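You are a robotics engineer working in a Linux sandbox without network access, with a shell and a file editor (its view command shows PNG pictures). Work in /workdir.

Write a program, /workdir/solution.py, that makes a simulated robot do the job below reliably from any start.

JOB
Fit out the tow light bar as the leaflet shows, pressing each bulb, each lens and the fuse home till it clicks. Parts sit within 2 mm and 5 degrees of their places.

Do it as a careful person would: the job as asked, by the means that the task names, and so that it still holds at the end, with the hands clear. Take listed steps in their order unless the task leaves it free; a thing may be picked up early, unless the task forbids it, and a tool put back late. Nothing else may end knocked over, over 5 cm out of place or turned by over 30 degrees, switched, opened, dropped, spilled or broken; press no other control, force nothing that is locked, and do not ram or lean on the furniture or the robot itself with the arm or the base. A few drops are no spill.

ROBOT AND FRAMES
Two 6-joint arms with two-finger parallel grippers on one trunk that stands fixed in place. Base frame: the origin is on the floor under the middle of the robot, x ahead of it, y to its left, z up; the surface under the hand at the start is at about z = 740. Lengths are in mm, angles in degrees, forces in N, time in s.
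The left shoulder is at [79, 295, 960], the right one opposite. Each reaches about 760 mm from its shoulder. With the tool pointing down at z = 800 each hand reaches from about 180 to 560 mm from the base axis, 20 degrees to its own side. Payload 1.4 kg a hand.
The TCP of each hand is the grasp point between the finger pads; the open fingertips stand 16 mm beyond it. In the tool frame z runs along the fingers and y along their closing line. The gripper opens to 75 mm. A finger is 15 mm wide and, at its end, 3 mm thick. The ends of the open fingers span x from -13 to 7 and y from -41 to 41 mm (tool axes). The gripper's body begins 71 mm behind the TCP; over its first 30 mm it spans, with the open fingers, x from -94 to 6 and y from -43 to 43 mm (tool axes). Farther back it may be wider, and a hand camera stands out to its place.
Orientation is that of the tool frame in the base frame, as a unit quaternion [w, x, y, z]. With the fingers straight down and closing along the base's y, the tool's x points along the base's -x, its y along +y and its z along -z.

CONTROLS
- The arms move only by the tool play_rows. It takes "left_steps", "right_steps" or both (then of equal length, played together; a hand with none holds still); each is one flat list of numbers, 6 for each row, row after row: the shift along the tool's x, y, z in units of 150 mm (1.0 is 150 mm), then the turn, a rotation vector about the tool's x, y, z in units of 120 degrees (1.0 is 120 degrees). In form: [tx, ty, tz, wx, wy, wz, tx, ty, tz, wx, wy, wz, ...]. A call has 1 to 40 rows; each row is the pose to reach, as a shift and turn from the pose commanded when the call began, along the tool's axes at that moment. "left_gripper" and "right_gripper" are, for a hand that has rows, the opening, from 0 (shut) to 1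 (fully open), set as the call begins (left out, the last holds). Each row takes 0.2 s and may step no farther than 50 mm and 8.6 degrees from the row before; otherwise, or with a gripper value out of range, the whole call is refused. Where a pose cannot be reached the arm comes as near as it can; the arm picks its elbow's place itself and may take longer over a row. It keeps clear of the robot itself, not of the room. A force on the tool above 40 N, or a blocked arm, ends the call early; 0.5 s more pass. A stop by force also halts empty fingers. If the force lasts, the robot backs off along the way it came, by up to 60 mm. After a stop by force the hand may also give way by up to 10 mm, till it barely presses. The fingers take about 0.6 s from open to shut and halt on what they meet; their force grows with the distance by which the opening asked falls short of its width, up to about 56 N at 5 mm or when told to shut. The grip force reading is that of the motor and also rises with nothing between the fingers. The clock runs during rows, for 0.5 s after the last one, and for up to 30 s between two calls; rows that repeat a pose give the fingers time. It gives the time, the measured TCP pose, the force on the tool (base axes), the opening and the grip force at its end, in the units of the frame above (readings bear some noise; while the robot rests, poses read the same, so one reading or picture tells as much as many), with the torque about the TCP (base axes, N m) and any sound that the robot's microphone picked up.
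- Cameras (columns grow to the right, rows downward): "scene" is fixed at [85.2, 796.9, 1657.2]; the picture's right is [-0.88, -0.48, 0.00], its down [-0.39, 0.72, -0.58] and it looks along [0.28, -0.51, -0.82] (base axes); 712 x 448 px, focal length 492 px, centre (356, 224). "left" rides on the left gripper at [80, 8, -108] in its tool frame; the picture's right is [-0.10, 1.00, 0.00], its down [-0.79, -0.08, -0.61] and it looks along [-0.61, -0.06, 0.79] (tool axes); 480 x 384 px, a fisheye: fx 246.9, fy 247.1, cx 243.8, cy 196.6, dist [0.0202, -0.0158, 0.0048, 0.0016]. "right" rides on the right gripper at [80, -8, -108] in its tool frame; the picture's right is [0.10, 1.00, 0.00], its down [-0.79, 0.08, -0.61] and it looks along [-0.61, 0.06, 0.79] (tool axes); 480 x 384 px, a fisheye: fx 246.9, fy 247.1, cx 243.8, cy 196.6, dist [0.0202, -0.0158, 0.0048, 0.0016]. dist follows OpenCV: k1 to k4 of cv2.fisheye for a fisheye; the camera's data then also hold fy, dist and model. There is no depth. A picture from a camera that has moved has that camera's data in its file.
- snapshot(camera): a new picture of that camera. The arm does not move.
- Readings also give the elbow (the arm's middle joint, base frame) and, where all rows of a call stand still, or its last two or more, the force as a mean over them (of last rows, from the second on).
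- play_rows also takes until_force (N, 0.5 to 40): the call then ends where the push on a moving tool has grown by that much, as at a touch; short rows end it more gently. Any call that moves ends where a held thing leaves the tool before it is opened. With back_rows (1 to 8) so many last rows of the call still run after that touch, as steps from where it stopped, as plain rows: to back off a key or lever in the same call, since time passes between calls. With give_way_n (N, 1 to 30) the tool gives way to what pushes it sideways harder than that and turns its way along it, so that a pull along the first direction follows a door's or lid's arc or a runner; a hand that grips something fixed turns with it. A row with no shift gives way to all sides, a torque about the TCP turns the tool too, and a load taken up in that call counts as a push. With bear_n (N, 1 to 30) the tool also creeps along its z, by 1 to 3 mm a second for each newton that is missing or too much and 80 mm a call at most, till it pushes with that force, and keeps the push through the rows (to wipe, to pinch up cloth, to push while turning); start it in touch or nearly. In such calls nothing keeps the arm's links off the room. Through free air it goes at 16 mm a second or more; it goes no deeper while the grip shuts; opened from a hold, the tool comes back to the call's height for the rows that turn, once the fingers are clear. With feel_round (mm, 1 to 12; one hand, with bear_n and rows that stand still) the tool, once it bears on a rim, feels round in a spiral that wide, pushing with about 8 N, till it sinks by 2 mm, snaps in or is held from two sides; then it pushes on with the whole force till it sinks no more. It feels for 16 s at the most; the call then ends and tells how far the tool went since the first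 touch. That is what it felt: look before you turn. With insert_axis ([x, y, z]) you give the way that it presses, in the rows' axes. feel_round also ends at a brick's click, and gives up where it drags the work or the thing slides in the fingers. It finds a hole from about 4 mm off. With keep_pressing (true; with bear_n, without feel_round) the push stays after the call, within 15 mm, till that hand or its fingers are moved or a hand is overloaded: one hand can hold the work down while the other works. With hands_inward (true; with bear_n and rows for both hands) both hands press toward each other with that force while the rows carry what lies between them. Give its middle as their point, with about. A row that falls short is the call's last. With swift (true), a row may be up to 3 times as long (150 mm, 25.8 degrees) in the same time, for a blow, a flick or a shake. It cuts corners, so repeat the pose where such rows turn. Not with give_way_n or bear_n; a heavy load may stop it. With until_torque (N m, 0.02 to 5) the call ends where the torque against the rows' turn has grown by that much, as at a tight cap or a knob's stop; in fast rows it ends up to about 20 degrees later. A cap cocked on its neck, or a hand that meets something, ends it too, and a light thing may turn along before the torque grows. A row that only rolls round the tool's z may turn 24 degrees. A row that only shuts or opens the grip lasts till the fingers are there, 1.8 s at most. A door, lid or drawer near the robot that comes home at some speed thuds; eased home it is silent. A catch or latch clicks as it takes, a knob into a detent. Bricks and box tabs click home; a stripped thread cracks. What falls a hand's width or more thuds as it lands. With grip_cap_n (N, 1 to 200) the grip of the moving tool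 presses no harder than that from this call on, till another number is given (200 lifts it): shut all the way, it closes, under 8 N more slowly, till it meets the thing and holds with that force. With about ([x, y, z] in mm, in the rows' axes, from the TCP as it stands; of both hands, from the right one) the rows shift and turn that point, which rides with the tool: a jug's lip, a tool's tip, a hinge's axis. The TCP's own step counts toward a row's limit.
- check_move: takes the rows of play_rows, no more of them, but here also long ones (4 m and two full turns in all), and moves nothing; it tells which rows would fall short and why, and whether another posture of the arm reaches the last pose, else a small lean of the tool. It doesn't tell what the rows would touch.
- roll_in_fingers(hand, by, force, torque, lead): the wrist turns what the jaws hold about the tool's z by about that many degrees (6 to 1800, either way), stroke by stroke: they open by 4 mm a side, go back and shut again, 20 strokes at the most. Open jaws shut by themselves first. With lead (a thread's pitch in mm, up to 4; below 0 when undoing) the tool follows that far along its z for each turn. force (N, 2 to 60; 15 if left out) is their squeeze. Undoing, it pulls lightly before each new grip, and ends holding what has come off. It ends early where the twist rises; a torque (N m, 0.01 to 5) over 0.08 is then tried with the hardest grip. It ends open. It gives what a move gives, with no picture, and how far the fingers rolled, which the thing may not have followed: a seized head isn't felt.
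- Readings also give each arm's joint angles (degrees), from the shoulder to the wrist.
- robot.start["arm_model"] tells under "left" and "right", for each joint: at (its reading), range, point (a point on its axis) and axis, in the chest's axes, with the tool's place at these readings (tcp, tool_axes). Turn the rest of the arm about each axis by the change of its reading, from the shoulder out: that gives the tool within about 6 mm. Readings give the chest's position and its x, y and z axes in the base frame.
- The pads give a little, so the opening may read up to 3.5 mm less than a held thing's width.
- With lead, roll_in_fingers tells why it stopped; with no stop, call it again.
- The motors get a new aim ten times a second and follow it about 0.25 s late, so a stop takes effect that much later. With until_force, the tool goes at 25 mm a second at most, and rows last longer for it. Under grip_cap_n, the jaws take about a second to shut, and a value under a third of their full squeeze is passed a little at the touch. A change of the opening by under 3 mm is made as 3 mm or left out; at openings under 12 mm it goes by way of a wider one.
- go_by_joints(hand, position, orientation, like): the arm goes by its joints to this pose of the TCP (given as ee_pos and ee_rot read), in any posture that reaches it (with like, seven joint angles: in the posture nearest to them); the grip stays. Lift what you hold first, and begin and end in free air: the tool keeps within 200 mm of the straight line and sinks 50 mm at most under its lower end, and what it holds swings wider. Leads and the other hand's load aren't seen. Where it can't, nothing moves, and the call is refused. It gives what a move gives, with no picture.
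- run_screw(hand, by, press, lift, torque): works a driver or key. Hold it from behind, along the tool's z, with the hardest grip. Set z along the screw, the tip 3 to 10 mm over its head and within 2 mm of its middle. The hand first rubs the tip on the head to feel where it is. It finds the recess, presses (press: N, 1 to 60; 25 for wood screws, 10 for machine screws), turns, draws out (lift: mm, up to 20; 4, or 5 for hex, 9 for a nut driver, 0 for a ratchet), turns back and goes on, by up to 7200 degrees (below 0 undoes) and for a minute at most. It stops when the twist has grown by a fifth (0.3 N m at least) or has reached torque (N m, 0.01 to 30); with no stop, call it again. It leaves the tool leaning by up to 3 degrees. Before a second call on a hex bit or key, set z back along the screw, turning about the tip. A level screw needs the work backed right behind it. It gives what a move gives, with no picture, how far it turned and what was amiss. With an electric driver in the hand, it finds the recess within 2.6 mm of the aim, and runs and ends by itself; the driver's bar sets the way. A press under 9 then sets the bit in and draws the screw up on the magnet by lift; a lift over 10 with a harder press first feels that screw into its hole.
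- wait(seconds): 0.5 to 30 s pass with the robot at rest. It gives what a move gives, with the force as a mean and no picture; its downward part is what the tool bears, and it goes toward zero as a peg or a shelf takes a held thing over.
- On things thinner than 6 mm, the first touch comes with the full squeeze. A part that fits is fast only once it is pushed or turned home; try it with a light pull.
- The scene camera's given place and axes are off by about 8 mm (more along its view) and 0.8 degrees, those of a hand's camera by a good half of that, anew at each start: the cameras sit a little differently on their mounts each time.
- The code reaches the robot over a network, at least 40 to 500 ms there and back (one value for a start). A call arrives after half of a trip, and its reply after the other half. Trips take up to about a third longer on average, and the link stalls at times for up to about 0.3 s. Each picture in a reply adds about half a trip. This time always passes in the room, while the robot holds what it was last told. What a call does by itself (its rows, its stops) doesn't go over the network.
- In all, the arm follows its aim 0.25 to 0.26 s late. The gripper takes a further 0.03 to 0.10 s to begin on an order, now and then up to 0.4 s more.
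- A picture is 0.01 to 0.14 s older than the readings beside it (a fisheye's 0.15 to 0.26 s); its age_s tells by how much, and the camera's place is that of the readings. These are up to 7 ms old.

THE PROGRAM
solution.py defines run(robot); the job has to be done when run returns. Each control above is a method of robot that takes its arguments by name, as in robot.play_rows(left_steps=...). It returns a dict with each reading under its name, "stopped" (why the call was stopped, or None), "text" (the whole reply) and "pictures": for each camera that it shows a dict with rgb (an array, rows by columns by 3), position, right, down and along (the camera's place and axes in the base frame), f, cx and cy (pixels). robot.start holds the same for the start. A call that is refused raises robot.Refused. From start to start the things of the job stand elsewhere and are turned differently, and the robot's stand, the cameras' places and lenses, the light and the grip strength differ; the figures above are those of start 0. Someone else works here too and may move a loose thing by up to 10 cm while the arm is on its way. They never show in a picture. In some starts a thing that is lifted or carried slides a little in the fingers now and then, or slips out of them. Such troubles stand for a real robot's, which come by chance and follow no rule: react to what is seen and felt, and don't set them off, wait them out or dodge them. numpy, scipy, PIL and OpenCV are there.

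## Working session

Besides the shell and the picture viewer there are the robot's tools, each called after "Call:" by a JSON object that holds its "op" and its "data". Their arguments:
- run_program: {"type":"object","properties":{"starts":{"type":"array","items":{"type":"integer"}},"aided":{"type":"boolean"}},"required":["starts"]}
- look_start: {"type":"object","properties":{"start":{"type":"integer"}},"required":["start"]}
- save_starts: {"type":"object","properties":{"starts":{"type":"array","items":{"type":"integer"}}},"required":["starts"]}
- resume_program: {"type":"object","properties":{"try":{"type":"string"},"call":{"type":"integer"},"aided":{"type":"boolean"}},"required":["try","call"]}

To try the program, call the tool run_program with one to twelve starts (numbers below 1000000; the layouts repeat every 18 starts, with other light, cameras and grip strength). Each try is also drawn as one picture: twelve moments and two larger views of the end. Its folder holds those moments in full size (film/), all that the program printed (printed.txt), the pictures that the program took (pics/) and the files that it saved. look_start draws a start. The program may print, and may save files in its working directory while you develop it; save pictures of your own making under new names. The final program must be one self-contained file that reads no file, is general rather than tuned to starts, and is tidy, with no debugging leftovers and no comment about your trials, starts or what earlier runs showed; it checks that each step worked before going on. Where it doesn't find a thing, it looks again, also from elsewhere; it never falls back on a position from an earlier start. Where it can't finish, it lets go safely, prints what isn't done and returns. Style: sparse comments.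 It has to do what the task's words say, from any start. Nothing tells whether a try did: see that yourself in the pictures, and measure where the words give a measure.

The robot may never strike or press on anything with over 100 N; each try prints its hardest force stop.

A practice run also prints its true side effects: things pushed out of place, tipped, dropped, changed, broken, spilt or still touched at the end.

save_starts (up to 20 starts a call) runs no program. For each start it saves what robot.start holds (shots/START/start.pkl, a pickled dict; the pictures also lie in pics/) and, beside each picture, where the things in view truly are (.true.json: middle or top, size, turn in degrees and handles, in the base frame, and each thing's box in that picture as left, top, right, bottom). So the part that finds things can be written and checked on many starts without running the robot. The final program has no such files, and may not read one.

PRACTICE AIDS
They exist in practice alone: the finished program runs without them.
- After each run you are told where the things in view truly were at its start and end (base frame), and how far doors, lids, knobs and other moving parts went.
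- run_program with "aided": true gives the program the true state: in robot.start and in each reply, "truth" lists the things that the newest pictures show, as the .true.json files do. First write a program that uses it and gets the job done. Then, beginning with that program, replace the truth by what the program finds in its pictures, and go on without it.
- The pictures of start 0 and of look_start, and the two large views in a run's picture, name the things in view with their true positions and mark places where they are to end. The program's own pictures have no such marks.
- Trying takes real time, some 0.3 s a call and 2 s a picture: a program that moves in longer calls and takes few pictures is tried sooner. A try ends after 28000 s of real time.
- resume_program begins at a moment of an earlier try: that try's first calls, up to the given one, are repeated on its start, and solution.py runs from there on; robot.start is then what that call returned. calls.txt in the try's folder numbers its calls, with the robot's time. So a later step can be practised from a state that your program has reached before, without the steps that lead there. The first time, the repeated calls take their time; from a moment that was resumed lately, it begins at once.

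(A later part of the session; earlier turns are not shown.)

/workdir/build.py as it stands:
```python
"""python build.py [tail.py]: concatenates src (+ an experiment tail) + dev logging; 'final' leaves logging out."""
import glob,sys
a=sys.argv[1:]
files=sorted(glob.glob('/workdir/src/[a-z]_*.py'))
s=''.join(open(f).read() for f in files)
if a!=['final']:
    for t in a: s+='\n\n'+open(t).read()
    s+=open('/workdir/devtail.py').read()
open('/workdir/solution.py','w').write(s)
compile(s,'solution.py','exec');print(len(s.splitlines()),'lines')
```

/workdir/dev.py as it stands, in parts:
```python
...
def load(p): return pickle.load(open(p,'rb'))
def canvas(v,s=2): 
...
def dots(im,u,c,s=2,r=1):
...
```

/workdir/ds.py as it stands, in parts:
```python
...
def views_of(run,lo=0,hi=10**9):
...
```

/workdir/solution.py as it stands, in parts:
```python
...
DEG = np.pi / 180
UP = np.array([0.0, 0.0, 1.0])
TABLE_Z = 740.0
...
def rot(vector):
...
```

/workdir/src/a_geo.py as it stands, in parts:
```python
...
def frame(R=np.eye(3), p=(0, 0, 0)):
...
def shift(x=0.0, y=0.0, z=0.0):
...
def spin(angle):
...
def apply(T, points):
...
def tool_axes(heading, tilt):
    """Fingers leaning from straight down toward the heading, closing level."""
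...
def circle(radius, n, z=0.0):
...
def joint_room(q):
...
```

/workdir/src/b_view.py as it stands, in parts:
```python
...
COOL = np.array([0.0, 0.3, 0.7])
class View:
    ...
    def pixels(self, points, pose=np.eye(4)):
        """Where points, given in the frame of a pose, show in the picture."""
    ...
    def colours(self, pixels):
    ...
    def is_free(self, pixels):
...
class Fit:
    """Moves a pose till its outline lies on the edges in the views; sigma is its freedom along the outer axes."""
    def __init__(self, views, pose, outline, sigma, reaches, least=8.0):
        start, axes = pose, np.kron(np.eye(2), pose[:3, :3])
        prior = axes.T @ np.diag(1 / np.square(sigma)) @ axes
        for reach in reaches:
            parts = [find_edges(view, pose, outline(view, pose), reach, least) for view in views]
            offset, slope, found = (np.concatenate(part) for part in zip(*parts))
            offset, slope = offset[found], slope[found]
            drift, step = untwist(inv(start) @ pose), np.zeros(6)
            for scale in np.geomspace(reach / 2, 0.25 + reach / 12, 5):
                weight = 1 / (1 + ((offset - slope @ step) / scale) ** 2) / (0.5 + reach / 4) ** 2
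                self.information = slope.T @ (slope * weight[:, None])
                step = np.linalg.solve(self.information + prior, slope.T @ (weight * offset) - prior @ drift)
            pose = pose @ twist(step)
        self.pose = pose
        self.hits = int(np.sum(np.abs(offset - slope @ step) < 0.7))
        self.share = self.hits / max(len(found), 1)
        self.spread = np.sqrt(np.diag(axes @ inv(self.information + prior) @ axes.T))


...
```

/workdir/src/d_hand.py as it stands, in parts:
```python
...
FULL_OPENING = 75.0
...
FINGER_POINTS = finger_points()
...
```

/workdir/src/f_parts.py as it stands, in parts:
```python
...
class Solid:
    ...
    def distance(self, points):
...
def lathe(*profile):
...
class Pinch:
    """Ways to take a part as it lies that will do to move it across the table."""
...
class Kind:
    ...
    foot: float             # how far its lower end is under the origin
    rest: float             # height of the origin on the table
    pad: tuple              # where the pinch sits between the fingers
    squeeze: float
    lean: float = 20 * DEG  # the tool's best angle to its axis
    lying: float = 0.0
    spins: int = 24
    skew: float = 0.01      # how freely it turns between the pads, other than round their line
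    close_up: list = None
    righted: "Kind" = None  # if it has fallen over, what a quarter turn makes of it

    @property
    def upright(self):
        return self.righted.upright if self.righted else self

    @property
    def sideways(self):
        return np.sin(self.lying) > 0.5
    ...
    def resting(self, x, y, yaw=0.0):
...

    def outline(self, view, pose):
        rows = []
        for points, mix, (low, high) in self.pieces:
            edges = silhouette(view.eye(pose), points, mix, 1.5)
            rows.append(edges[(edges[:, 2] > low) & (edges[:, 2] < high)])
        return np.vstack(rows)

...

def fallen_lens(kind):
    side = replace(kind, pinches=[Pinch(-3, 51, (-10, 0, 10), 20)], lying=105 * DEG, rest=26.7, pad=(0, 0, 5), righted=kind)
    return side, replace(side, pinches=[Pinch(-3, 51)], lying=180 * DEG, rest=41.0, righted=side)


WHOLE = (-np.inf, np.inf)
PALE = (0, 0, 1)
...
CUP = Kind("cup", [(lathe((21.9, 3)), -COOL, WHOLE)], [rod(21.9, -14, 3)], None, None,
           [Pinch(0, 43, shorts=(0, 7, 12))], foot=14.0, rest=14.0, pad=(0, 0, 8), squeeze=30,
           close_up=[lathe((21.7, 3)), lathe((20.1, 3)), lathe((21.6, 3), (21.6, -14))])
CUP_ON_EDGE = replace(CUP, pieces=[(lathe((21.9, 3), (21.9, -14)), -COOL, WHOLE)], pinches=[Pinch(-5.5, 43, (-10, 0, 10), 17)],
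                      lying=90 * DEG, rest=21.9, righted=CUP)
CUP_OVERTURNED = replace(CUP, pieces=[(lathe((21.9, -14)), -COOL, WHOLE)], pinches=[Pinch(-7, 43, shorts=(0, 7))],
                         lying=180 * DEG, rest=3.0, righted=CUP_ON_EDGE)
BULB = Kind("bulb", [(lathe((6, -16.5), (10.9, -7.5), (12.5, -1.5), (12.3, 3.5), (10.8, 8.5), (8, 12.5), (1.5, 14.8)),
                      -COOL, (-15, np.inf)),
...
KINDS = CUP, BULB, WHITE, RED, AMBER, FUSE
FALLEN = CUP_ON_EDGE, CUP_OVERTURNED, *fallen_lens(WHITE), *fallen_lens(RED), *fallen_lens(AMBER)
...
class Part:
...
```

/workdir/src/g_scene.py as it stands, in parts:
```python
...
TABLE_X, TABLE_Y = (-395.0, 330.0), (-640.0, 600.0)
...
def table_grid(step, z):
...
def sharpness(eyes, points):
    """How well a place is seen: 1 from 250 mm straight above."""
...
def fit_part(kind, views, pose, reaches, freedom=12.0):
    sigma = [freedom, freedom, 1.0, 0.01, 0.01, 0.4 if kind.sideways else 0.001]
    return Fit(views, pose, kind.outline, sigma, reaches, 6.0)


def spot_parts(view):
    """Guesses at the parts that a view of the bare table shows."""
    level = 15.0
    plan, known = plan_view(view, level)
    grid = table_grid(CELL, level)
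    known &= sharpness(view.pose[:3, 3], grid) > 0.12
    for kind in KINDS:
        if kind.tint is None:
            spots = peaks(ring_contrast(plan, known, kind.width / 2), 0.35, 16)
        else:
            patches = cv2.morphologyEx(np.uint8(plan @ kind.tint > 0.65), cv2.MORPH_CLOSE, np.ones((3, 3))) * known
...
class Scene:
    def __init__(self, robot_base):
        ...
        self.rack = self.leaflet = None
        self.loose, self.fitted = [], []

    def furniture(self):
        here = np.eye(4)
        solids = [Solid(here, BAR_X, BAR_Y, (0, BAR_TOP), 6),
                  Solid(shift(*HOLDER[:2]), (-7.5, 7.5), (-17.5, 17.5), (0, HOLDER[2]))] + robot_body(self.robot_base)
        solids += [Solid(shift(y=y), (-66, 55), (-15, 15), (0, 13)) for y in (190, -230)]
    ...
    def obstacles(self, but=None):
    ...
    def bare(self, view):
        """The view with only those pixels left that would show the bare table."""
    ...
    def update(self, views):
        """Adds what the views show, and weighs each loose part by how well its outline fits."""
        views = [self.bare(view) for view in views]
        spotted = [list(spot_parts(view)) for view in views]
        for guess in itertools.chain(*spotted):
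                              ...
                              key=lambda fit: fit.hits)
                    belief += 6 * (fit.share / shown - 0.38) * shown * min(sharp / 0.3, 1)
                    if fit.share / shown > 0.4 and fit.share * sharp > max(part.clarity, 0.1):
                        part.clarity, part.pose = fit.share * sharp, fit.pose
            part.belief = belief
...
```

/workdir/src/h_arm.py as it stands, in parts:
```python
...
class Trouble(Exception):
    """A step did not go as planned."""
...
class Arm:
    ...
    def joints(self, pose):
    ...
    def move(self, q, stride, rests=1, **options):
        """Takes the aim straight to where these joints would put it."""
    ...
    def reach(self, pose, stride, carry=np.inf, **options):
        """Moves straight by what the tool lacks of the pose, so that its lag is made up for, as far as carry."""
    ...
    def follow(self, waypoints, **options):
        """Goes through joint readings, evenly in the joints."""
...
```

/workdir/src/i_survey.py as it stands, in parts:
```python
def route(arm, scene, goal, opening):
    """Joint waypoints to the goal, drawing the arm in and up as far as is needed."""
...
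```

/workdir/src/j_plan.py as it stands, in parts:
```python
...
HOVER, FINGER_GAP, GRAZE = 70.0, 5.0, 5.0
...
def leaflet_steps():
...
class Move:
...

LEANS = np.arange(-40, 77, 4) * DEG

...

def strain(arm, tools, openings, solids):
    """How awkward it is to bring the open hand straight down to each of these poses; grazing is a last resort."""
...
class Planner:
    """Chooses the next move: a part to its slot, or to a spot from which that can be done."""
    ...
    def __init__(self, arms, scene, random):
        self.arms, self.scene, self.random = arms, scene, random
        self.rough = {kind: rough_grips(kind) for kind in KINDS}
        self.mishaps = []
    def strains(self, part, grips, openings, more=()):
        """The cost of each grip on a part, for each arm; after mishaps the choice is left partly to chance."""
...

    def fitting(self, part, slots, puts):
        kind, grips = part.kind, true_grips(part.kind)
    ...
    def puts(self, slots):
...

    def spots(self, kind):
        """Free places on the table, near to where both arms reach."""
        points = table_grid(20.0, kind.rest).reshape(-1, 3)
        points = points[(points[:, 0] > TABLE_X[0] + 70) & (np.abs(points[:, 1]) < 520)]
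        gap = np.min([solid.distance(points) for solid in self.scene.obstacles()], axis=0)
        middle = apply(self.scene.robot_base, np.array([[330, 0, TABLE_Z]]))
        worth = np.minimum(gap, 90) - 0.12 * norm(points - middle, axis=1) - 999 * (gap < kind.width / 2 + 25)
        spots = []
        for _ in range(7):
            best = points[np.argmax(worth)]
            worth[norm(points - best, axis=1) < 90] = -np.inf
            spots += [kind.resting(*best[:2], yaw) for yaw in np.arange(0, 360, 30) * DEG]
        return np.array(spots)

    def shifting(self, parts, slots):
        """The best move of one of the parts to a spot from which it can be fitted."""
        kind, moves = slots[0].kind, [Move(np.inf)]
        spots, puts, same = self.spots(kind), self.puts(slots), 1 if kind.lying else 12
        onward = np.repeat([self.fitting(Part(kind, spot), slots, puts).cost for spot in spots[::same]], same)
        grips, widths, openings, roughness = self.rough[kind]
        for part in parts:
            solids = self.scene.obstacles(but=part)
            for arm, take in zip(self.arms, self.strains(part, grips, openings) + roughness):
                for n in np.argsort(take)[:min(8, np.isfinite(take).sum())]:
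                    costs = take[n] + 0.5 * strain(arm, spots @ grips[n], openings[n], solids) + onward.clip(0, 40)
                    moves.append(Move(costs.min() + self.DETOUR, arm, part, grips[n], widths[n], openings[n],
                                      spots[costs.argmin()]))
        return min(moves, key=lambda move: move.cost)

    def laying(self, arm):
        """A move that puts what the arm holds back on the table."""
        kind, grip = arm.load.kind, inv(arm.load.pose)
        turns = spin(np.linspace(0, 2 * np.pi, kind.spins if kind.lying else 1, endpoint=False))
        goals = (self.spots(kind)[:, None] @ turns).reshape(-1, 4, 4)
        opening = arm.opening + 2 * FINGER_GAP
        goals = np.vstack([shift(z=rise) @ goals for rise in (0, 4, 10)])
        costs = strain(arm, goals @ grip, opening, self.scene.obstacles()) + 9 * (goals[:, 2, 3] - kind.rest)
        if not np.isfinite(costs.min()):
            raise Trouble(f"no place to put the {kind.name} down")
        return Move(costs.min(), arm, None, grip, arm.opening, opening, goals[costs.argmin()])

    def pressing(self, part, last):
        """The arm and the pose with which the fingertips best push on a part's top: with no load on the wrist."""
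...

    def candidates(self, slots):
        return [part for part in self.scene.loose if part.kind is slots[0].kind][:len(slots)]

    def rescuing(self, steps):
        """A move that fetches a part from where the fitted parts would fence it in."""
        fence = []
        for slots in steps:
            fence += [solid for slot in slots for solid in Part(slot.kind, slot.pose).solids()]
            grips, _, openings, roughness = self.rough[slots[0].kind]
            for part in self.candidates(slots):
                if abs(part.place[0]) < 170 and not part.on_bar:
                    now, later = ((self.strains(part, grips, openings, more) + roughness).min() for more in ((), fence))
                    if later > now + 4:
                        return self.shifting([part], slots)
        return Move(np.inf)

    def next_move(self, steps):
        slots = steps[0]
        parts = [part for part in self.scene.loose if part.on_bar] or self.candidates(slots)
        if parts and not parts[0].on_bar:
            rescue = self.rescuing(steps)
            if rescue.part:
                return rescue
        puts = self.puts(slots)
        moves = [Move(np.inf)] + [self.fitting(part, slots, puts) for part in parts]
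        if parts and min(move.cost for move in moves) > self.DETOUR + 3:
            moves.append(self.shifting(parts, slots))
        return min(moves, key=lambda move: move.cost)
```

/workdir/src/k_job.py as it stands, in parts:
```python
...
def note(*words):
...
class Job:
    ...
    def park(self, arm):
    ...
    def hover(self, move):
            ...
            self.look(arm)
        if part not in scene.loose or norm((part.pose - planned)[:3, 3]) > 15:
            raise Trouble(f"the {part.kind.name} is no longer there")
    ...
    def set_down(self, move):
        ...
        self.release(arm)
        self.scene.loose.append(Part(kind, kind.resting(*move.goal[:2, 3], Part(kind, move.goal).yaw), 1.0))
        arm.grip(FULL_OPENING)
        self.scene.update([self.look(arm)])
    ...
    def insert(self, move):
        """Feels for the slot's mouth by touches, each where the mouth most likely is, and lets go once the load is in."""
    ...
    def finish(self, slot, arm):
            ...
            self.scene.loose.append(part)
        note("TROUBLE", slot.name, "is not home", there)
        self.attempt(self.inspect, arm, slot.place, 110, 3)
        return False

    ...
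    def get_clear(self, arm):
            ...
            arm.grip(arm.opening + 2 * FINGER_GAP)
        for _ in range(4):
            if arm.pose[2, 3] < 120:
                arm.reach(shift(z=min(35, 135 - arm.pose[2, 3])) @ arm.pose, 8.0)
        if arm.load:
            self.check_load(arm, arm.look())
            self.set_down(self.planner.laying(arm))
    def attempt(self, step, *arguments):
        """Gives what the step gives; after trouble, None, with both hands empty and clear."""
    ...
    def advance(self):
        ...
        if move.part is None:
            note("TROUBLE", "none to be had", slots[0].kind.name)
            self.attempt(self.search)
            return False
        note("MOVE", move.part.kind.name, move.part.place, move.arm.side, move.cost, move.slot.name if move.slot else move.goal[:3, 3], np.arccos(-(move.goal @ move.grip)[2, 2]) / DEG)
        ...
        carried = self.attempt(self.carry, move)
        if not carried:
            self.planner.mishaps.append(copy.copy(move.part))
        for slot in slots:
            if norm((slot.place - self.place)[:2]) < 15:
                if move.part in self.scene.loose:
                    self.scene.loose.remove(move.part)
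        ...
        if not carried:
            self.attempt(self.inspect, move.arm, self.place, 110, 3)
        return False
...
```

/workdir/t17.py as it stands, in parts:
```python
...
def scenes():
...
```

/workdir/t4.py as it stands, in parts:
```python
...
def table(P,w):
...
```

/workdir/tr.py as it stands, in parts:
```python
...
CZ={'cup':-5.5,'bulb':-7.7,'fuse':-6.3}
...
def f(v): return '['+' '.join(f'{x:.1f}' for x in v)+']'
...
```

```bash
cd /workdir && python - <<'E'
import re
def sub(f,a,b,n=1):
    s=open(f).read();assert s.count(a)>=1,(f,a);open(f,'w').write(s.replace(a,b) if n==0 else s.replace(a,b,n))
F='src/f_parts.py'
sub(F,'''    def outline(self, view, pose):
        rows = []''','''    def righting(self):
        """Its pose just over the table, a quarter turn nearer to upright."""
        turned = frame(rot([0, self.lying - 88 * DEG, 0]))
        return shift(z=1.5 - apply(turned, self.hull)[:, 2].min()) @ turned

    def outline(self, view, pose):
        rows = []''')
sub(F,'''def fallen_lens(kind):
    side = replace(kind, pinches=[Pinch(-3, 51, (-10, 0, 10), 20)], lying=105 * DEG, rest=26.7, pad=(0, 0, 5), righted=kind)
    return side, replace(side, pinches=[Pinch(-3, 51)], lying=180 * DEG, rest=41.0, righted=side)
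''','''def fallen(righted, lying, rest, pinch, **more):
    return replace(righted, righted=righted, lying=lying * DEG, lean=(lying - 38) * DEG, rest=rest, pinches=[pinch],
                   spins=24 if lying == 180 else 2, **more)


def fallen_lens(kind):
    on_side = fallen(kind, 105, 26.7, Pinch(-3, 51, (-10, 0, 10), 20), pad=(0, 0, 5))
    return on_side, fallen(on_side, 180, 41.0, Pinch(-3, 51))
''')
sub(F,'''CUP_ON_EDGE = replace(CUP, pieces=[(lathe((21.9, 3), (21.9, -14)), -COOL, WHOLE)], pinches=[Pinch(-5.5, 43, (-10, 0, 10), 17)],
                      lying=90 * DEG, rest=21.9, righted=CUP)
CUP_OVERTURNED = replace(CUP, pieces=[(lathe((21.9, -14)), -COOL, WHOLE)], pinches=[Pinch(-7, 43, shorts=(0, 7))],
                         lying=180 * DEG, rest=3.0, righted=CUP_ON_EDGE)
''','''CUP_ON_EDGE = fallen(CUP, 90, 21.9, Pinch(-5.5, 43, (-10, 0, 10), 17), tint=PALE, blob=(4, 20),
                     pieces=[(lathe((21.9, 3), (21.9, -14)), -COOL, WHOLE)])
CUP_OVERTURNED = fallen(CUP_ON_EDGE, 180, 3.0, Pinch(-5.5, 43, shorts=(0, 7)), tint=None,
                        pieces=[(lathe((21.9, -14)), -COOL, WHOLE)])
''')
F='src/j_plan.py'
s=open(F).read()
a=s.index('LEANS = np.arange(-40');b=s.index('def strain(')
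s=s[:a]+'''LEANS = np.arange(-60, 57, 4) * DEG     # from a kind's best


def true_grips(kind):
    """Grips square to the part's axis, by lean and by turn round that axis."""
    leaning = frame(tool_axes(0.0, kind.lean + LEANS), kind.pinches[0].along * UP) @ shift(*-np.array(kind.pad))
    return spin(np.linspace(0, 2 * np.pi, kind.spins, endpoint=False)) @ leaning[:, None]


def rough_grips(kind):
    """Grips on a part as it lies, with their widths, openings and costs."""
    rest, rows = kind.resting(0, 0), []
    for pinch in kind.pinches:
        for heading, flip, slope, short in itertools.product(pinch.headings, (0, 180), pinch.slopes, pinch.shorts):
            skew = (heading - np.median(pinch.headings)) * DEG * kind.sideways
            place = shift(*(rest @ (0, 0, pinch.along, 1))[:3]) @ spin((heading + flip) * DEG) @ shift(x=-short)
            opening = pinch.width + pinch.breadth * abs(np.sin(skew)) + 2 * FINGER_GAP
            fingers = FINGER_POINTS[:, :3] + np.outer(FINGER_POINTS[:, 3], (0, opening / 2, 0))
            cost = 2 * (pinch is not kind.pinches[0]) + (skew / 0.5) ** 2 + (short / 5) ** 2
            for tilt in range(-44, 53, 8):
                tool = place @ frame(rot([slope * DEG, 0, 0]) @ tool_axes(0.0, tilt * DEG)) @ shift(*-np.array(kind.pad))
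                lift = np.clip(2 - apply(tool, fingers)[:, 2].min(), 0, 4)
                rows.append((inv(rest) @ shift(z=lift) @ tool, pinch.width, opening, cost))
    return [np.array(column) for column in zip(*rows)]


'''+s[b:]
a=s.index('    def fitting(');b=s.index('    def pressing(')
s=s[:a]+'''    def spots(self, kind):
        """Free places on the table, near to where both arms reach, each in twelve turns."""
        points = table_grid(20.0, 15.0).reshape(-1, 3)
        points = points[(points[:, 0] > TABLE_X[0] + 70) & (np.abs(points[:, 1]) < 520)]
        gap = np.min([solid.distance(points) for solid in self.scene.obstacles()], axis=0)
        middle = apply(self.scene.robot_base, np.array([[330, 0, TABLE_Z]]))
        worth = np.minimum(gap, 90) - 0.12 * norm(points - middle, axis=1) - 999 * (gap < kind.width / 2 + 25)
        spots = []
        for _ in range(7):
            best = points[np.argmax(worth)]
            worth[norm(points - best, axis=1) < 90] = -np.inf
            spots.append(shift(*best[:2]) @ spin(np.arange(0, 360, 30) * DEG))
        return np.vstack(spots)

    def goals(self, kind, slots):
        """Where a part goes next, and the cost of each grip there: its slots or, if it has fallen, spots to right it on."""
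        poses = self.spots(kind) @ kind.righting() if kind.righted else [shift(z=slot.drop) @ slot.pose for slot in slots]
        grips = true_grips(kind)
        return poses, np.array([self.strains(Part(kind, pose), grips, kind.width + 2 * FINGER_GAP) for pose in poses])

    def forwarding(self, part, slots, poses, puts):
        """The best move of a part to one of its goals."""
        kind, grips = part.kind, true_grips(part.kind)
        opening = kind.width + 2 * FINGER_GAP
        takes = self.strains(part, grips, opening)
        costs = takes.min(axis=-1) + puts.min(axis=-1) + (LEANS / (20 * DEG if kind.lying else 30 * DEG)) ** 2
        n, arm, lean = best = np.unravel_index(np.argmin(costs), costs.shape)
        take, put = grips[lean, takes[arm, lean].argmin()], grips[lean, puts[best].argmin()]
        slot, pose = (None, poses[n]) if kind.righted else (slots[n], slots[n].pose)
        return Move(costs[best], self.arms[arm], part, take, kind.width, opening, pose @ put @ inv(take), slot)

    def shifting(self, parts, slots, goals):
        """The best move of one of the parts to a spot from which it can go on."""
        kind, moves = parts[0].kind, [Move(np.inf)]
        spots, same = self.spots(kind) @ kind.resting(0, 0), 1 if kind.sideways else 12
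        onward = np.repeat([self.forwarding(Part(kind, spot), slots, *goals).cost for spot in spots[::same]], same)
        grips, widths, openings, roughness = self.rough[kind]
        for part in parts:
            solids = self.scene.obstacles(but=part)
            for arm, take in zip(self.arms, self.strains(part, grips, openings) + roughness):
                for n in np.argsort(take)[:min(8, np.isfinite(take).sum())]:
                    costs = take[n] + 0.5 * strain(arm, spots @ grips[n], openings[n], solids) + onward.clip(0, 60)
                    moves.append(Move(costs.min() + self.DETOUR, arm, part, grips[n], widths[n], openings[n],
                                      spots[costs.argmin()]))
        return min(moves, key=lambda move: move.cost)

    def laying(self, arm):
        """A move that puts what the arm holds back on the table."""
        kind, grip = arm.load.kind, inv(arm.load.pose)
        turns = spin(np.linspace(0, 2 * np.pi, kind.spins if kind.sideways else 1, endpoint=False))
        goals = ((self.spots(kind) @ kind.resting(0, 0))[:, None] @ turns).reshape(-1, 4, 4)
        opening = arm.opening + 2 * FINGER_GAP
        goals = np.vstack([shift(z=rise) @ goals for rise in (0, 4, 10)])
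        costs = strain(arm, goals @ grip, opening, self.scene.obstacles()) + 9 * (goals[:, 2, 3] - kind.rest)
        if not np.isfinite(costs.min()):
            raise Trouble(f"no place to put the {kind.name} down")
        return Move(costs.min(), arm, None, grip, arm.opening, opening, goals[costs.argmin()])

'''+s[b:]
a=s.index('    def candidates(')
s=s[:a]+'''    def candidates(self, slots):
        return [part for part in self.scene.loose if part.kind.upright is slots[0].kind][:len(slots)]

    def rescuing(self, steps):
        """A move that fetches a part from where the fitted parts would fence it in."""
        fence = []
        for slots in steps:
            fence += [solid for slot in slots for solid in Part(slot.kind, slot.pose).solids()]
            for part in self.candidates(slots):
                if abs(part.place[0]) < 170 and not part.on_bar:
                    grips, _, openings, roughness = self.rough[part.kind]
                    now, later = ((self.strains(part, grips, openings, more) + roughness).min() for more in ((), fence))
                    if later > now + 4:
                        return self.shifting([part], slots, self.goals(part.kind, slots))
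        return Move(np.inf)

    def next_move(self, steps):
        slots = steps[0]
        parts = [part for part in self.scene.loose if part.on_bar] or self.candidates(slots)
        if not parts:
            return Move(np.inf)
        rescue = Move(np.inf) if parts[0].on_bar else self.rescuing(steps)
        if rescue.part:
            return rescue
        kind = min((part.kind for part in parts), key=lambda kind: kind.lying)
        parts, goals = [part for part in parts if part.kind is kind], self.goals(kind, slots)
        moves = [self.forwarding(part, slots, *goals) for part in parts]
        if min(move.cost for move in moves) > self.DETOUR + 3:
            moves.append(self.shifting(parts, slots, goals))
        return min([Move(np.inf)] + moves, key=lambda move: move.cost)
'''
s=s.replace("for kind in KINDS}","for kind in KINDS + FALLEN}")
open(F,'w').write(s)

F='src/g_scene.py'
sub(F,'''def spot_parts(view):
    """Guesses at the parts that a view of the bare table shows."""''','''def is_overturned(view, place):
    """Whether a cup shows its even, matt underside rather than its patchy mirror."""
    rings = (circle(7, 32, 17), np.vstack([circle(radius, 32, 17) for radius in (13, 15.5, 18)]))
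    hole, face = (np.log(view.colours(view.pixels(ring + place * (1, 1, 0))).clip(0) + 12) @ COOL for ring in rings)
    dark, bright = np.percentile(face, (10, 90))
    return dark - np.median(hole) > bright - dark - 0.3


def spot_parts(view, kinds):
    """Guesses at the parts that a view of the bare table shows."""''')
sub(F,"    for kind in KINDS:\n        if kind.tint is None:","    for kind in kinds:\n        if kind.tint is None:")
sub(F,"        self.loose, self.fitted = [], []\n","""        self.loose, self.fitted = [], []
        self.kinds = list(KINDS)    # those looked for

    def expect_fallen(self, kind):
        self.kinds += [other for other in FALLEN if other.upright is kind.upright and other not in self.kinds]
""")
sub(F,"list(spot_parts(view))","list(spot_parts(view, self.kinds))")
sub(F,'''                    belief += 6 * (fit.share / shown - 0.38) * shown * min(sharp / 0.3, 1)
                    if fit.share / shown > 0.4 and fit.share * sharp > max(part.clarity, 0.1):
''','''                    if CUP_OVERTURNED in self.kinds and part.kind in (CUP, CUP_OVERTURNED) and shown > 0.7:
                        fit.share *= is_overturned(view, fit.pose[:3, 3]) == (part.kind is CUP_OVERTURNED)
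                    belief += 6 * (fit.share / shown - 0.38) * shown * min(sharp / 0.3, 1)
                    if fit.share / shown > 0.4 and fit.share * sharp > max(part.clarity, 0.1):
''')
sub('src/b_view.py',"        self.spread = np.sqrt(np.diag(axes @ inv(self.information + prior) @ axes.T))\n","")
E
cat > t20.py <<'E'
"""detection with fallen kinds on the drop runs"""
from ds import *
def label(p): return p.kind.name[:5]+f'{p.kind.lying/DEG:.0f}'
for run in sys.argv[1:] or ['020_start4','020_start10','020_start23','020_start9']:
    N=load(f'runs/{run}/notes.pkl');lo=N.get('search',0)
    V=list(views_of(run,lo+1));sc=V[-1][2]
    for k in KINDS: sc.expect_fallen(k)
    t=time.time();sc.update([v for _,v,_,_ in V]);print(run,len(V),'views',round(time.time()-t),'s')
    T={}
    for _,_,_,TT in V:
        for n,c,tilt,yaw in TT:
            key=next((k for k in T if k[0]==n and norm(T[k][0]-c)<15),(n,len(T)));T[key]=(c,tilt,yaw)
    used=set();ok=0
    for (n,_),(c,tilt,yaw) in T.items():
        cen=lambda p:(p.pose@[0,0,CZ.get(p.kind.name,12.5),1])[:3]
        p=min(sc.loose,key=lambda p:norm(cen(p)-c));d=cen(p)-c
        if norm(d)<20: used.add(p)
        good=p.kind.name==n and norm(d)<5 and (abs(p.kind.lying/DEG-tilt)<12 or n in('bulb','fuse'))
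        if good and not p.kind.righted: ok+=1;continue
        print('  ',n,f(c),tilt,'->',label(p),f(d),f'{p.belief:.1f} {p.clarity:.2f}','' if good else 'BAD')
    print('   ok',ok,'extra',[(label(p),f(p.place),round(p.belief,1)) for p in sc.loose if p not in used])
E
python t20.py
```

```text
020_start4 18 views 19 sTraceback (most recent call last):
  File "/workdir/t20.py", line 20, in <module>
    print('  ',n,f(c),tilt,'->',label(p),f(d),f'{p.belief:.1f} {p.clarity:.2f}','' if good else 'BAD')
                 ~^^^
TypeError: 'str' object is not callable
```

```bash
cd /workdir && sed -i 's/^from ds import \*/from ds import *\nfrom tr import f/' t20.py && python t20.py
```

```text
020_start4 18 views 19 s
   cup [29.0 387.0 8.0] 180 -> cup180 [-0.5 0.0 -0.1] 12.8 0.49 
   cup [-220.0 91.0 8.0] 180 -> cup180 [-1.2 -2.9 0.2] 10.3 0.27 
   amber lens [-104.0 259.0 22.0] 105 -> amber105 [-0.7 -0.8 1.3] 8.5 0.51 
   white lens [-175.0 33.0 22.0] 104 -> white105 [-2.2 -0.6 0.8] 14.1 0.38 
   amber lens [-177.0 290.0 28.0] 163 -> cup0 [-37.2 -13.5 -19.5] 2.8 0.39 BAD
   ok 11 extra []
020_start10 18 views 14 s
   cup [-172.0 166.0 8.0] 180 -> cup180 [-0.5 -2.0 0.3] 7.8 0.46 
   cup [-256.0 131.0 8.0] 180 -> cup180 [0.7 -1.3 0.6] 4.3 0.39 
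   amber lens [-166.0 -397.0 22.0] 105 -> amber105 [-0.8 0.9 1.2] 6.7 0.43 
   red lens [-173.0 -181.0 22.0] 105 -> red l105 [-1.9 0.5 0.5] 4.8 0.35 
   white lens [-334.0 -300.0 22.0] 104 -> white105 [0.3 -0.6 1.6] 5.4 0.35 
   amber lens [-251.0 -319.0 22.0] 105 -> amber105 [-1.5 1.1 0.5] 9.1 0.45 
   ok 10 extra []
020_start23 18 views 13 s
   cup [-198.0 163.0 8.0] 180 -> cup180 [-0.5 0.3 -0.1] 9.8 0.51 
   amber lens [-145.0 257.0 22.0] 105 -> amber105 [-0.9 -0.0 0.7] 7.6 0.51 
   amber lens [-317.0 -60.0 22.0] 105 -> amber105 [-0.7 -2.0 0.9] 4.6 0.37 
   ok 13 extra []
020_start9 18 views 17 s
   ok 0 extra [('cup0', '[58.1 460.3 14.5]', np.float64(16.2)), ('cup0', '[124.1 -437.9 14.6]', np.float64(13.9)), ('bulb79', '[-176.0 52.0 12.3]', np.float64(12.2)), ('cup180', '[-146.1 356.9 2.3]', np.float64(11.7)), ('red l0', '[-317.4 49.2 16.2]', np.float64(10.1)), ('bulb79', '[-157.0 189.3 11.9]', np.float64(9.8)), ('white105', '[-289.6 -362.5 26.4]', np.float64(9.7)), ('bulb79', '[-205.2 -257.6 12.2]', np.float64(9.5)), ('red l0', '[52.5 309.1 15.6]', np.float64(8.7)), ('amber105', '[-210.0 -49.2 26.1]', np.float64(8.1)), ('amber0', '[-298.1 -306.1 15.7]', np.float64(7.0)), ('bulb79', '[37.0 -331.7 12.2]', np.float64(5.4)), ('bulb79', '[-63.8 -34.4 12.2]', np.float64(5.1)), ('fuse90', '[-235.8 -136.9 4.5]', np.float64(4.6)), ('cup90', '[-64.9 -400.3 21.8]', np.float64(1.9))]
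```

```bash
cd /workdir && cat > /tmp/a.py <<'E'
import sys; sys.path.insert(0,'/workdir')
from ds import *
run='020_start4';N=load(f'runs/{run}/notes.pkl');V=list(views_of(run,N['search']+1))
c=np.array([-177,290,28.]);V.sort(key=lambda x:-sharpness(x[1].pose[:3,3],c)*x[1].is_free(x[1].pixels(c[None]))[0])
kind=[k for k in FALLEN if k.name=='amber lens' and k.lying>3][0]
ims=[]
for k,v,sc,T in V[:4]:
    im=canvas(v,4);u=v.pixels(c[None])[0];b=sc.bare(v)
    fit=Fit([b],kind.resting(*c[:2]),kind.outline,[12,12,1,.2,.2,.001],(7,4,2.5,2),6.);f0=fit_part(kind,[b],kind.resting(*c[:2]),(7,4,2.5,2))
    print(k,fit.share,f0.share,fit.pose[:3,2],fit.pose[:3,3],[(p.kind.name,round(p.kind.lying/DEG),p.place.round()) for p in spot_parts(b,KINDS+FALLEN) if norm(p.place-c)<30])
    dots(im,v.pixels(kind.outline(v,fit.pose)[:,:3],fit.pose),(0,255,0),4)
    im=cv2.copyMakeBorder(im,200,200,200,200,0);x,y=(u*4+200).astype(int);ims.append(im[y-150:y+150,x-150:x+150])
run='020_start9';N=load(f'runs/{run}/notes.pkl');V=list(views_of(run,N['search']+1))
c=np.array([-65,-395,21.]);V.sort(key=lambda x:-sharpness(x[1].pose[:3,3],c)*x[1].is_free(x[1].pixels(c[None]))[0])
for k,v,sc,T in V[:4]:
    im=canvas(v,4);u=v.pixels(c[None])[0];b=sc.bare(v);kind=CUP_ON_EDGE
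    fit=max((fit_part(kind,[b],kind.resting(*c[:2],y),(7,4,2.5,2)) for y in np.arange(8)*45*DEG),key=lambda f:f.hits)
    print(k,fit.share,fit.pose[:3,2],fit.pose[:3,3],[(p.kind.name,round(p.kind.lying/DEG),p.place.round()) for p in spot_parts(b,KINDS+FALLEN) if norm(p.place-c)<30])
    dots(im,v.pixels(kind.outline(v,fit.pose)[:,:3],fit.pose),(0,255,0),4)
    im=cv2.copyMakeBorder(im,200,200,200,200,0);x,y=(u*4+200).astype(int);ims.append(im[y-150:y+150,x-150:x+150])
cv2.imwrite('/workdir/v/a.png',np.vstack([np.hstack(ims[:4]),np.hstack(ims[4:])]))
E
python /tmp/a.py
```

```text
225 0.5233644859813084 0.509090909090909 [ 0.   0.1 -1. ] [-183.8  287.7   41.2] [('amber lens', 105, array([-193.,  294.,   27.])), ('amber lens', 180, array([-184.,  286.,   41.])), ('amber lens', 180, array([-184.,  287.,   41.]))]
234 0.6083333333333333 0.4298245614035088 [ 0.3  0.2 -1. ] [-181.2  287.    41.3] [('cup', 0, array([-199.,  286.,   14.])), ('amber lens', 105, array([-194.,  288.,   26.])), ('amber lens', 180, array([-182.,  287.,   41.]))]
227 0.5391304347826087 0.3130434782608696 [ 0.2  0.1 -1. ] [-179.6  288.3   41.2] [('amber lens', 0, array([-173.,  277.,   16.])), ('amber lens', 105, array([-171.,  291.,   27.])), ('amber lens', 180, array([-181.,  287.,   41.]))]
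218 0.5423728813559322 0.2689075630252101 [ 0.2  0.1 -1. ] [-180.7  287.2   41. ] [('amber lens', 0, array([-180.,  302.,   16.])), ('amber lens', 105, array([-181.,  296.,   27.])), ('amber lens', 105, array([-181.,  296.,   27.])), ('amber lens', 180, array([-183.,  288.,   41.])), ('amber lens', 180, array([-183.,  288.,   41.]))]
223 0.5432098765432098 [-0.6  0.8  0. ] [ -71.4 -391.4   21.9] [('bulb', 79, array([ -60., -390.,   12.])), ('cup', 90, array([ -59., -383.,   22.]))]
228 0.32941176470588235 [-0.7  0.7  0. ] [ -70.3 -392.3   21.8] []
221 0.5061728395061729 [-0.6  0.8  0. ] [ -71.6 -390.5   21.9] [('cup', 90, array([ -65., -399.,   22.]))]
234 0.42857142857142855 [ 0.5 -0.8  0. ] [ -64.6 -400.5   21.8] [('cup', 0, array([ -59., -384.,   14.])), ('bulb', 79, array([ -68., -400.,   12.])), ('cup', 90, array([ -64., -401.,   22.]))]
```

View /workdir/v/a.png

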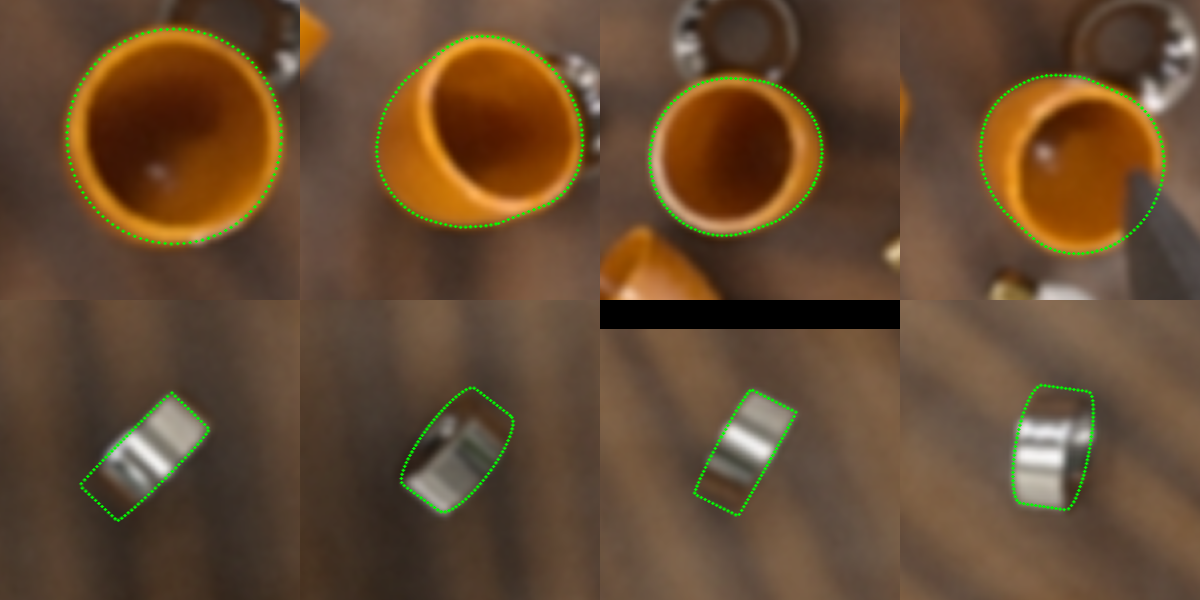

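```bash
cd /workdir && cat > ed.py <<'E'
def sub(f,a,b,n=1):
    f='/workdir/src/'+f if '/' not in f else f
    s=open(f).read();assert s.count(a)>=1,(f,a);assert n==0 or s.count(a)==n,(s.count(a),a);open(f,'w').write(s.replace(a,b))
E
python - <<'E'
from ed import sub
sub('f_parts.py','''    close_up: list = None
''','''    wobble: float = 0.01    # how far it may tilt as it rests
    close_up: list = None
''')
sub('f_parts.py',"Pinch(-3, 51))","Pinch(-3, 51), wobble=0.15)")
sub('g_scene.py',"1.0, 0.01, 0.01, 0.4 if","1.0, kind.wobble, kind.wobble, 0.4 if")
sub('k_job.py','''        self.scene.loose.append(Part(kind, kind.resting(*move.goal[:2, 3], Part(kind, move.goal).yaw), 1.0))
''','''        if move.goal[2, 2] > np.cos(kind.lying) + 0.5:
            kind = kind.righted
        self.scene.loose.append(Part(kind, kind.resting(*move.goal[:2, 3], np.arctan2(*move.goal[1::-1, 2])), 1.0))
''')
sub('k_job.py','''        for _ in range(4):
            if arm.pose[2, 3] < 120:
                arm.reach(shift(z=min(35, 135 - arm.pose[2, 3])) @ arm.pose, 8.0)
''','''        for _ in range(4):
            higher = shift(z=min(30, 135 - arm.pose[2, 3])) @ arm.pose
            if arm.pose[2, 3] < 110 and joint_room(arm.joints(higher)) > -3 * DEG:
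                arm.reach(higher, 8.0)
''')
sub('k_job.py','''            note("TROUBLE", "none to be had", slots[0].kind.name)
''','''            note("TROUBLE", "none to be had", slots[0].kind.name)
            self.scene.expect_fallen(slots[0].kind)
''')
sub('k_job.py','''        if not carried:
            self.planner.mishaps.append(copy.copy(move.part))
''','''        if not carried:
            self.planner.mishaps.append(copy.copy(move.part))
        if not carried and move.part not in self.scene.loose:
            self.scene.expect_fallen(move.part.kind)
''')
sub('k_job.py',"self.attempt(self.inspect, move.arm, self.place, 110, 3)","self.attempt(self.inspect, move.arm, self.place, 130, 4)")
sub('k_job.py','''        note("TROUBLE", slot.name, "is not home", there)
''','''        note("TROUBLE", slot.name, "is not home", there)
        self.scene.expect_fallen(slot.kind)
''')
sub('k_job.py',"(part.pose - planned)[:3, 3]) > 15:","(part.pose - planned)[:3, 3]) > 15:")
E
cat > t21.py <<'E'
"""offline planner with fallen parts"""
from t17 import *
SC=scenes();rnd=np.random.default_rng(int(sys.argv[1]))
for trial in range(int(sys.argv[2])):
    n=rnd.choice(list(SC));arms,sc=SC[n]();pl=Planner(arms,sc,rnd);kind=FALLEN[rnd.integers(4)]
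    steps=leaflet_steps()
    while steps[0][0].kind is not kind.upright:
        for slot in steps.pop(0):
            sc.fitted.append(Part(slot.kind,slot.pose));sc.loose.remove(next(p for p in sc.loose if p.kind is slot.kind))
    steps=steps[:1];sc.loose=[p for p in sc.loose if p.kind is not kind.upright]
    while True:
        part=Part(kind,kind.resting(rnd.uniform(-330,60),rnd.uniform(-450,450),rnd.uniform(0,6.28)),3)
        if min(s.distance(part.place) for s in sc.obstacles())>28: break
    sc.loose.append(part);out=[f'{n} {kind.name} {kind.lying/DEG:.0f} {part.place[:2].round()}:']
    for _ in range(7):
        t=time.time();m=pl.next_move(steps)
        if not np.isfinite(m.cost): out.append('STUCK');break
        tk,pt=part.pose@m.grip,m.goal@m.grip;tilt=lambda T:np.arctan2(-T[2,0],-T[2,2])/DEG
        k=part.kind
        if m.goal[2,2]>np.cos(k.lying)+.5: k=k.righted
        out.append(f"{m.arm.side[0]}{m.cost:.0f}({tilt(tk):.0f}>{tilt(pt):.0f})={'slot' if m.slot else round(k.lying/DEG)}[{time.time()-t:.0f}s]")
        if m.slot: break
        part.kind=k;part.pose=k.resting(*m.goal[:2,3],np.arctan2(*m.goal[1::-1,2]))
    print(*out,flush=True)
E
(python t21.py 1 10 > /tmp/o1 2>&1 &  python t21.py 2 10 > /tmp/o2 2>&1; wait); cat /tmp/o1 /tmp/o2
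```

```text
10 white lens 105 [  41. -320.]: r10(12>12)=105[3s] r1(-34>54)=0[2s] l0(24>24)=slot[1s]
14 cup 90 [-125.  417.]: l9(-4>-4)=90[3s] l1(-38>50)=0[2s] r0(20>20)=slot[1s]
16 cup 180 [-174.  293.]: l2(-34>54)=90[2s] l8(4>4)=90[3s] l0(-38>50)=0[2s] r0(32>32)=slot[2s]
3 white lens 105 [-178.  -29.]: l5(-34>54)=0[2s] r1(16>16)=slot[1s]
0 white lens 105 [ 24. 341.]: l9(28>28)=105[3s] r1(-34>54)=0[2s] l0(20>20)=slot[1s]
12 cup 180 [ -9. 390.]: l2(-30>58)=90[3s] r4(-38>50)=0[2s] l0(20>20)=slot[1s]
13 cup 90 [-234. -322.]: r10(-4>-4)=90[3s] r1(-34>54)=0[1s] l0(20>20)=slot[1s]
17 white lens 105 [-270. -119.]: r10(-4>-4)=105[3s] r2(-34>54)=0[2s] r0(32>32)=slot[0s]
15 cup 180 [-310. -364.]: r1(-34>54)=90[2s] l11(-4>-4)=90[3s] l1(-38>50)=0[1s] l0(20>20)=slot[2s]
0 white lens 105 [-227.  291.]: l8(-4>-4)=105[3s] l0(-34>54)=0[2s] l1(44>44)=slot[0s]
3 cup 180 [-214.  283.]: l4(-34>54)=90[3s] r10(-12>-12)=90[3s] r1(-38>50)=0[2s] r0(20>20)=slot[2s]
10 cup 180 [-241. -158.]: r4(-34>54)=90[2s] r68(44>44)=90[2s] r14(44>44)=90[2s] r5(-38>50)=0[1s] r2(44>44)=slot[1s]
13 white lens 180 [-189.    7.]: r1(-30>58)=105[3s] l9(-12>-12)=105[3s] l0(-34>54)=0[2s] r0(24>24)=slot[0s]
10 cup 180 [-27. 408.]: l3(-34>54)=90[2s] r5(-38>50)=0[1s] r2(44>44)=slot[1s]
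15 white lens 105 [-194. -156.]: r10(-4>-4)=105[3s] l1(-34>54)=0[2s] l0(28>28)=slot[1s]
10 cup 180 [  50. -388.]: r11(12>12)=180[3s] r3(-34>54)=90[2s] r14(44>44)=90[2s] r5(-38>50)=0[1s] r2(44>44)=slot[1s]
8 cup 180 [-224. -366.]: r3(-34>54)=90[2s] l1(-38>50)=0[2s] l0(20>20)=slot[1s]
11 cup 90 [-322.  102.]: STUCK
14 white lens 180 [-88. 166.]: l3(-30>58)=105[3s] r4(-34>54)=0[2s] r0(28>28)=slot[0s]
15 cup 180 [-270. -264.]: r1(-34>54)=90[3s] l11(-4>-4)=90[3s] l1(-38>50)=0[1s] l0(20>20)=slot[2s]
```

```bash
cd /workdir && cat > x7.py <<'E'
# experiment: in some starts, open the fingers in mid-carry now and then
_go = Job.go
SAB = dict(n=0)
def go(self, arm, q, opening=FULL_OPENING):
    if 'rnd' not in SAB:
        SAB['rnd'] = np.random.default_rng(int(abs(arm.robot.start['left_ee_pos'][0] * 10 + arm.robot.start['right_ee_pos'][1] * 70)))
        SAB['on'] = SAB['rnd'].random() < SHARE
    rnd = SAB['rnd']
    if arm.load and SAB['on'] and SAB['n'] < 3 and rnd.random() < 0.17:
        SAB['n'] += 1
        self.park(self.arms[arm is self.arms[0]])
        way = route(arm, self.scene, q, arm.opening)
        way = np.vstack([np.linspace(a, b, 10) for a, b in zip([arm.q] + way, way)])
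        stop = rnd.integers(len(way) * 3 // 4)
        arm.follow(list(way[9:stop:10]) + [way[stop]])
        note("TROUBLE", "SABOTAGE", arm.load.kind.name, arm.foot)
        arm.grip(FULL_OPENING, 6)
        arm.grip(0, 6)
    _go(self, arm, q, opening)
Job.go = go
SHARE = 0.4
E
python build.py x7.py && mkdir -p bak/src6 && cp src/*.py bak/src6/
```

```text
1854 lines
```

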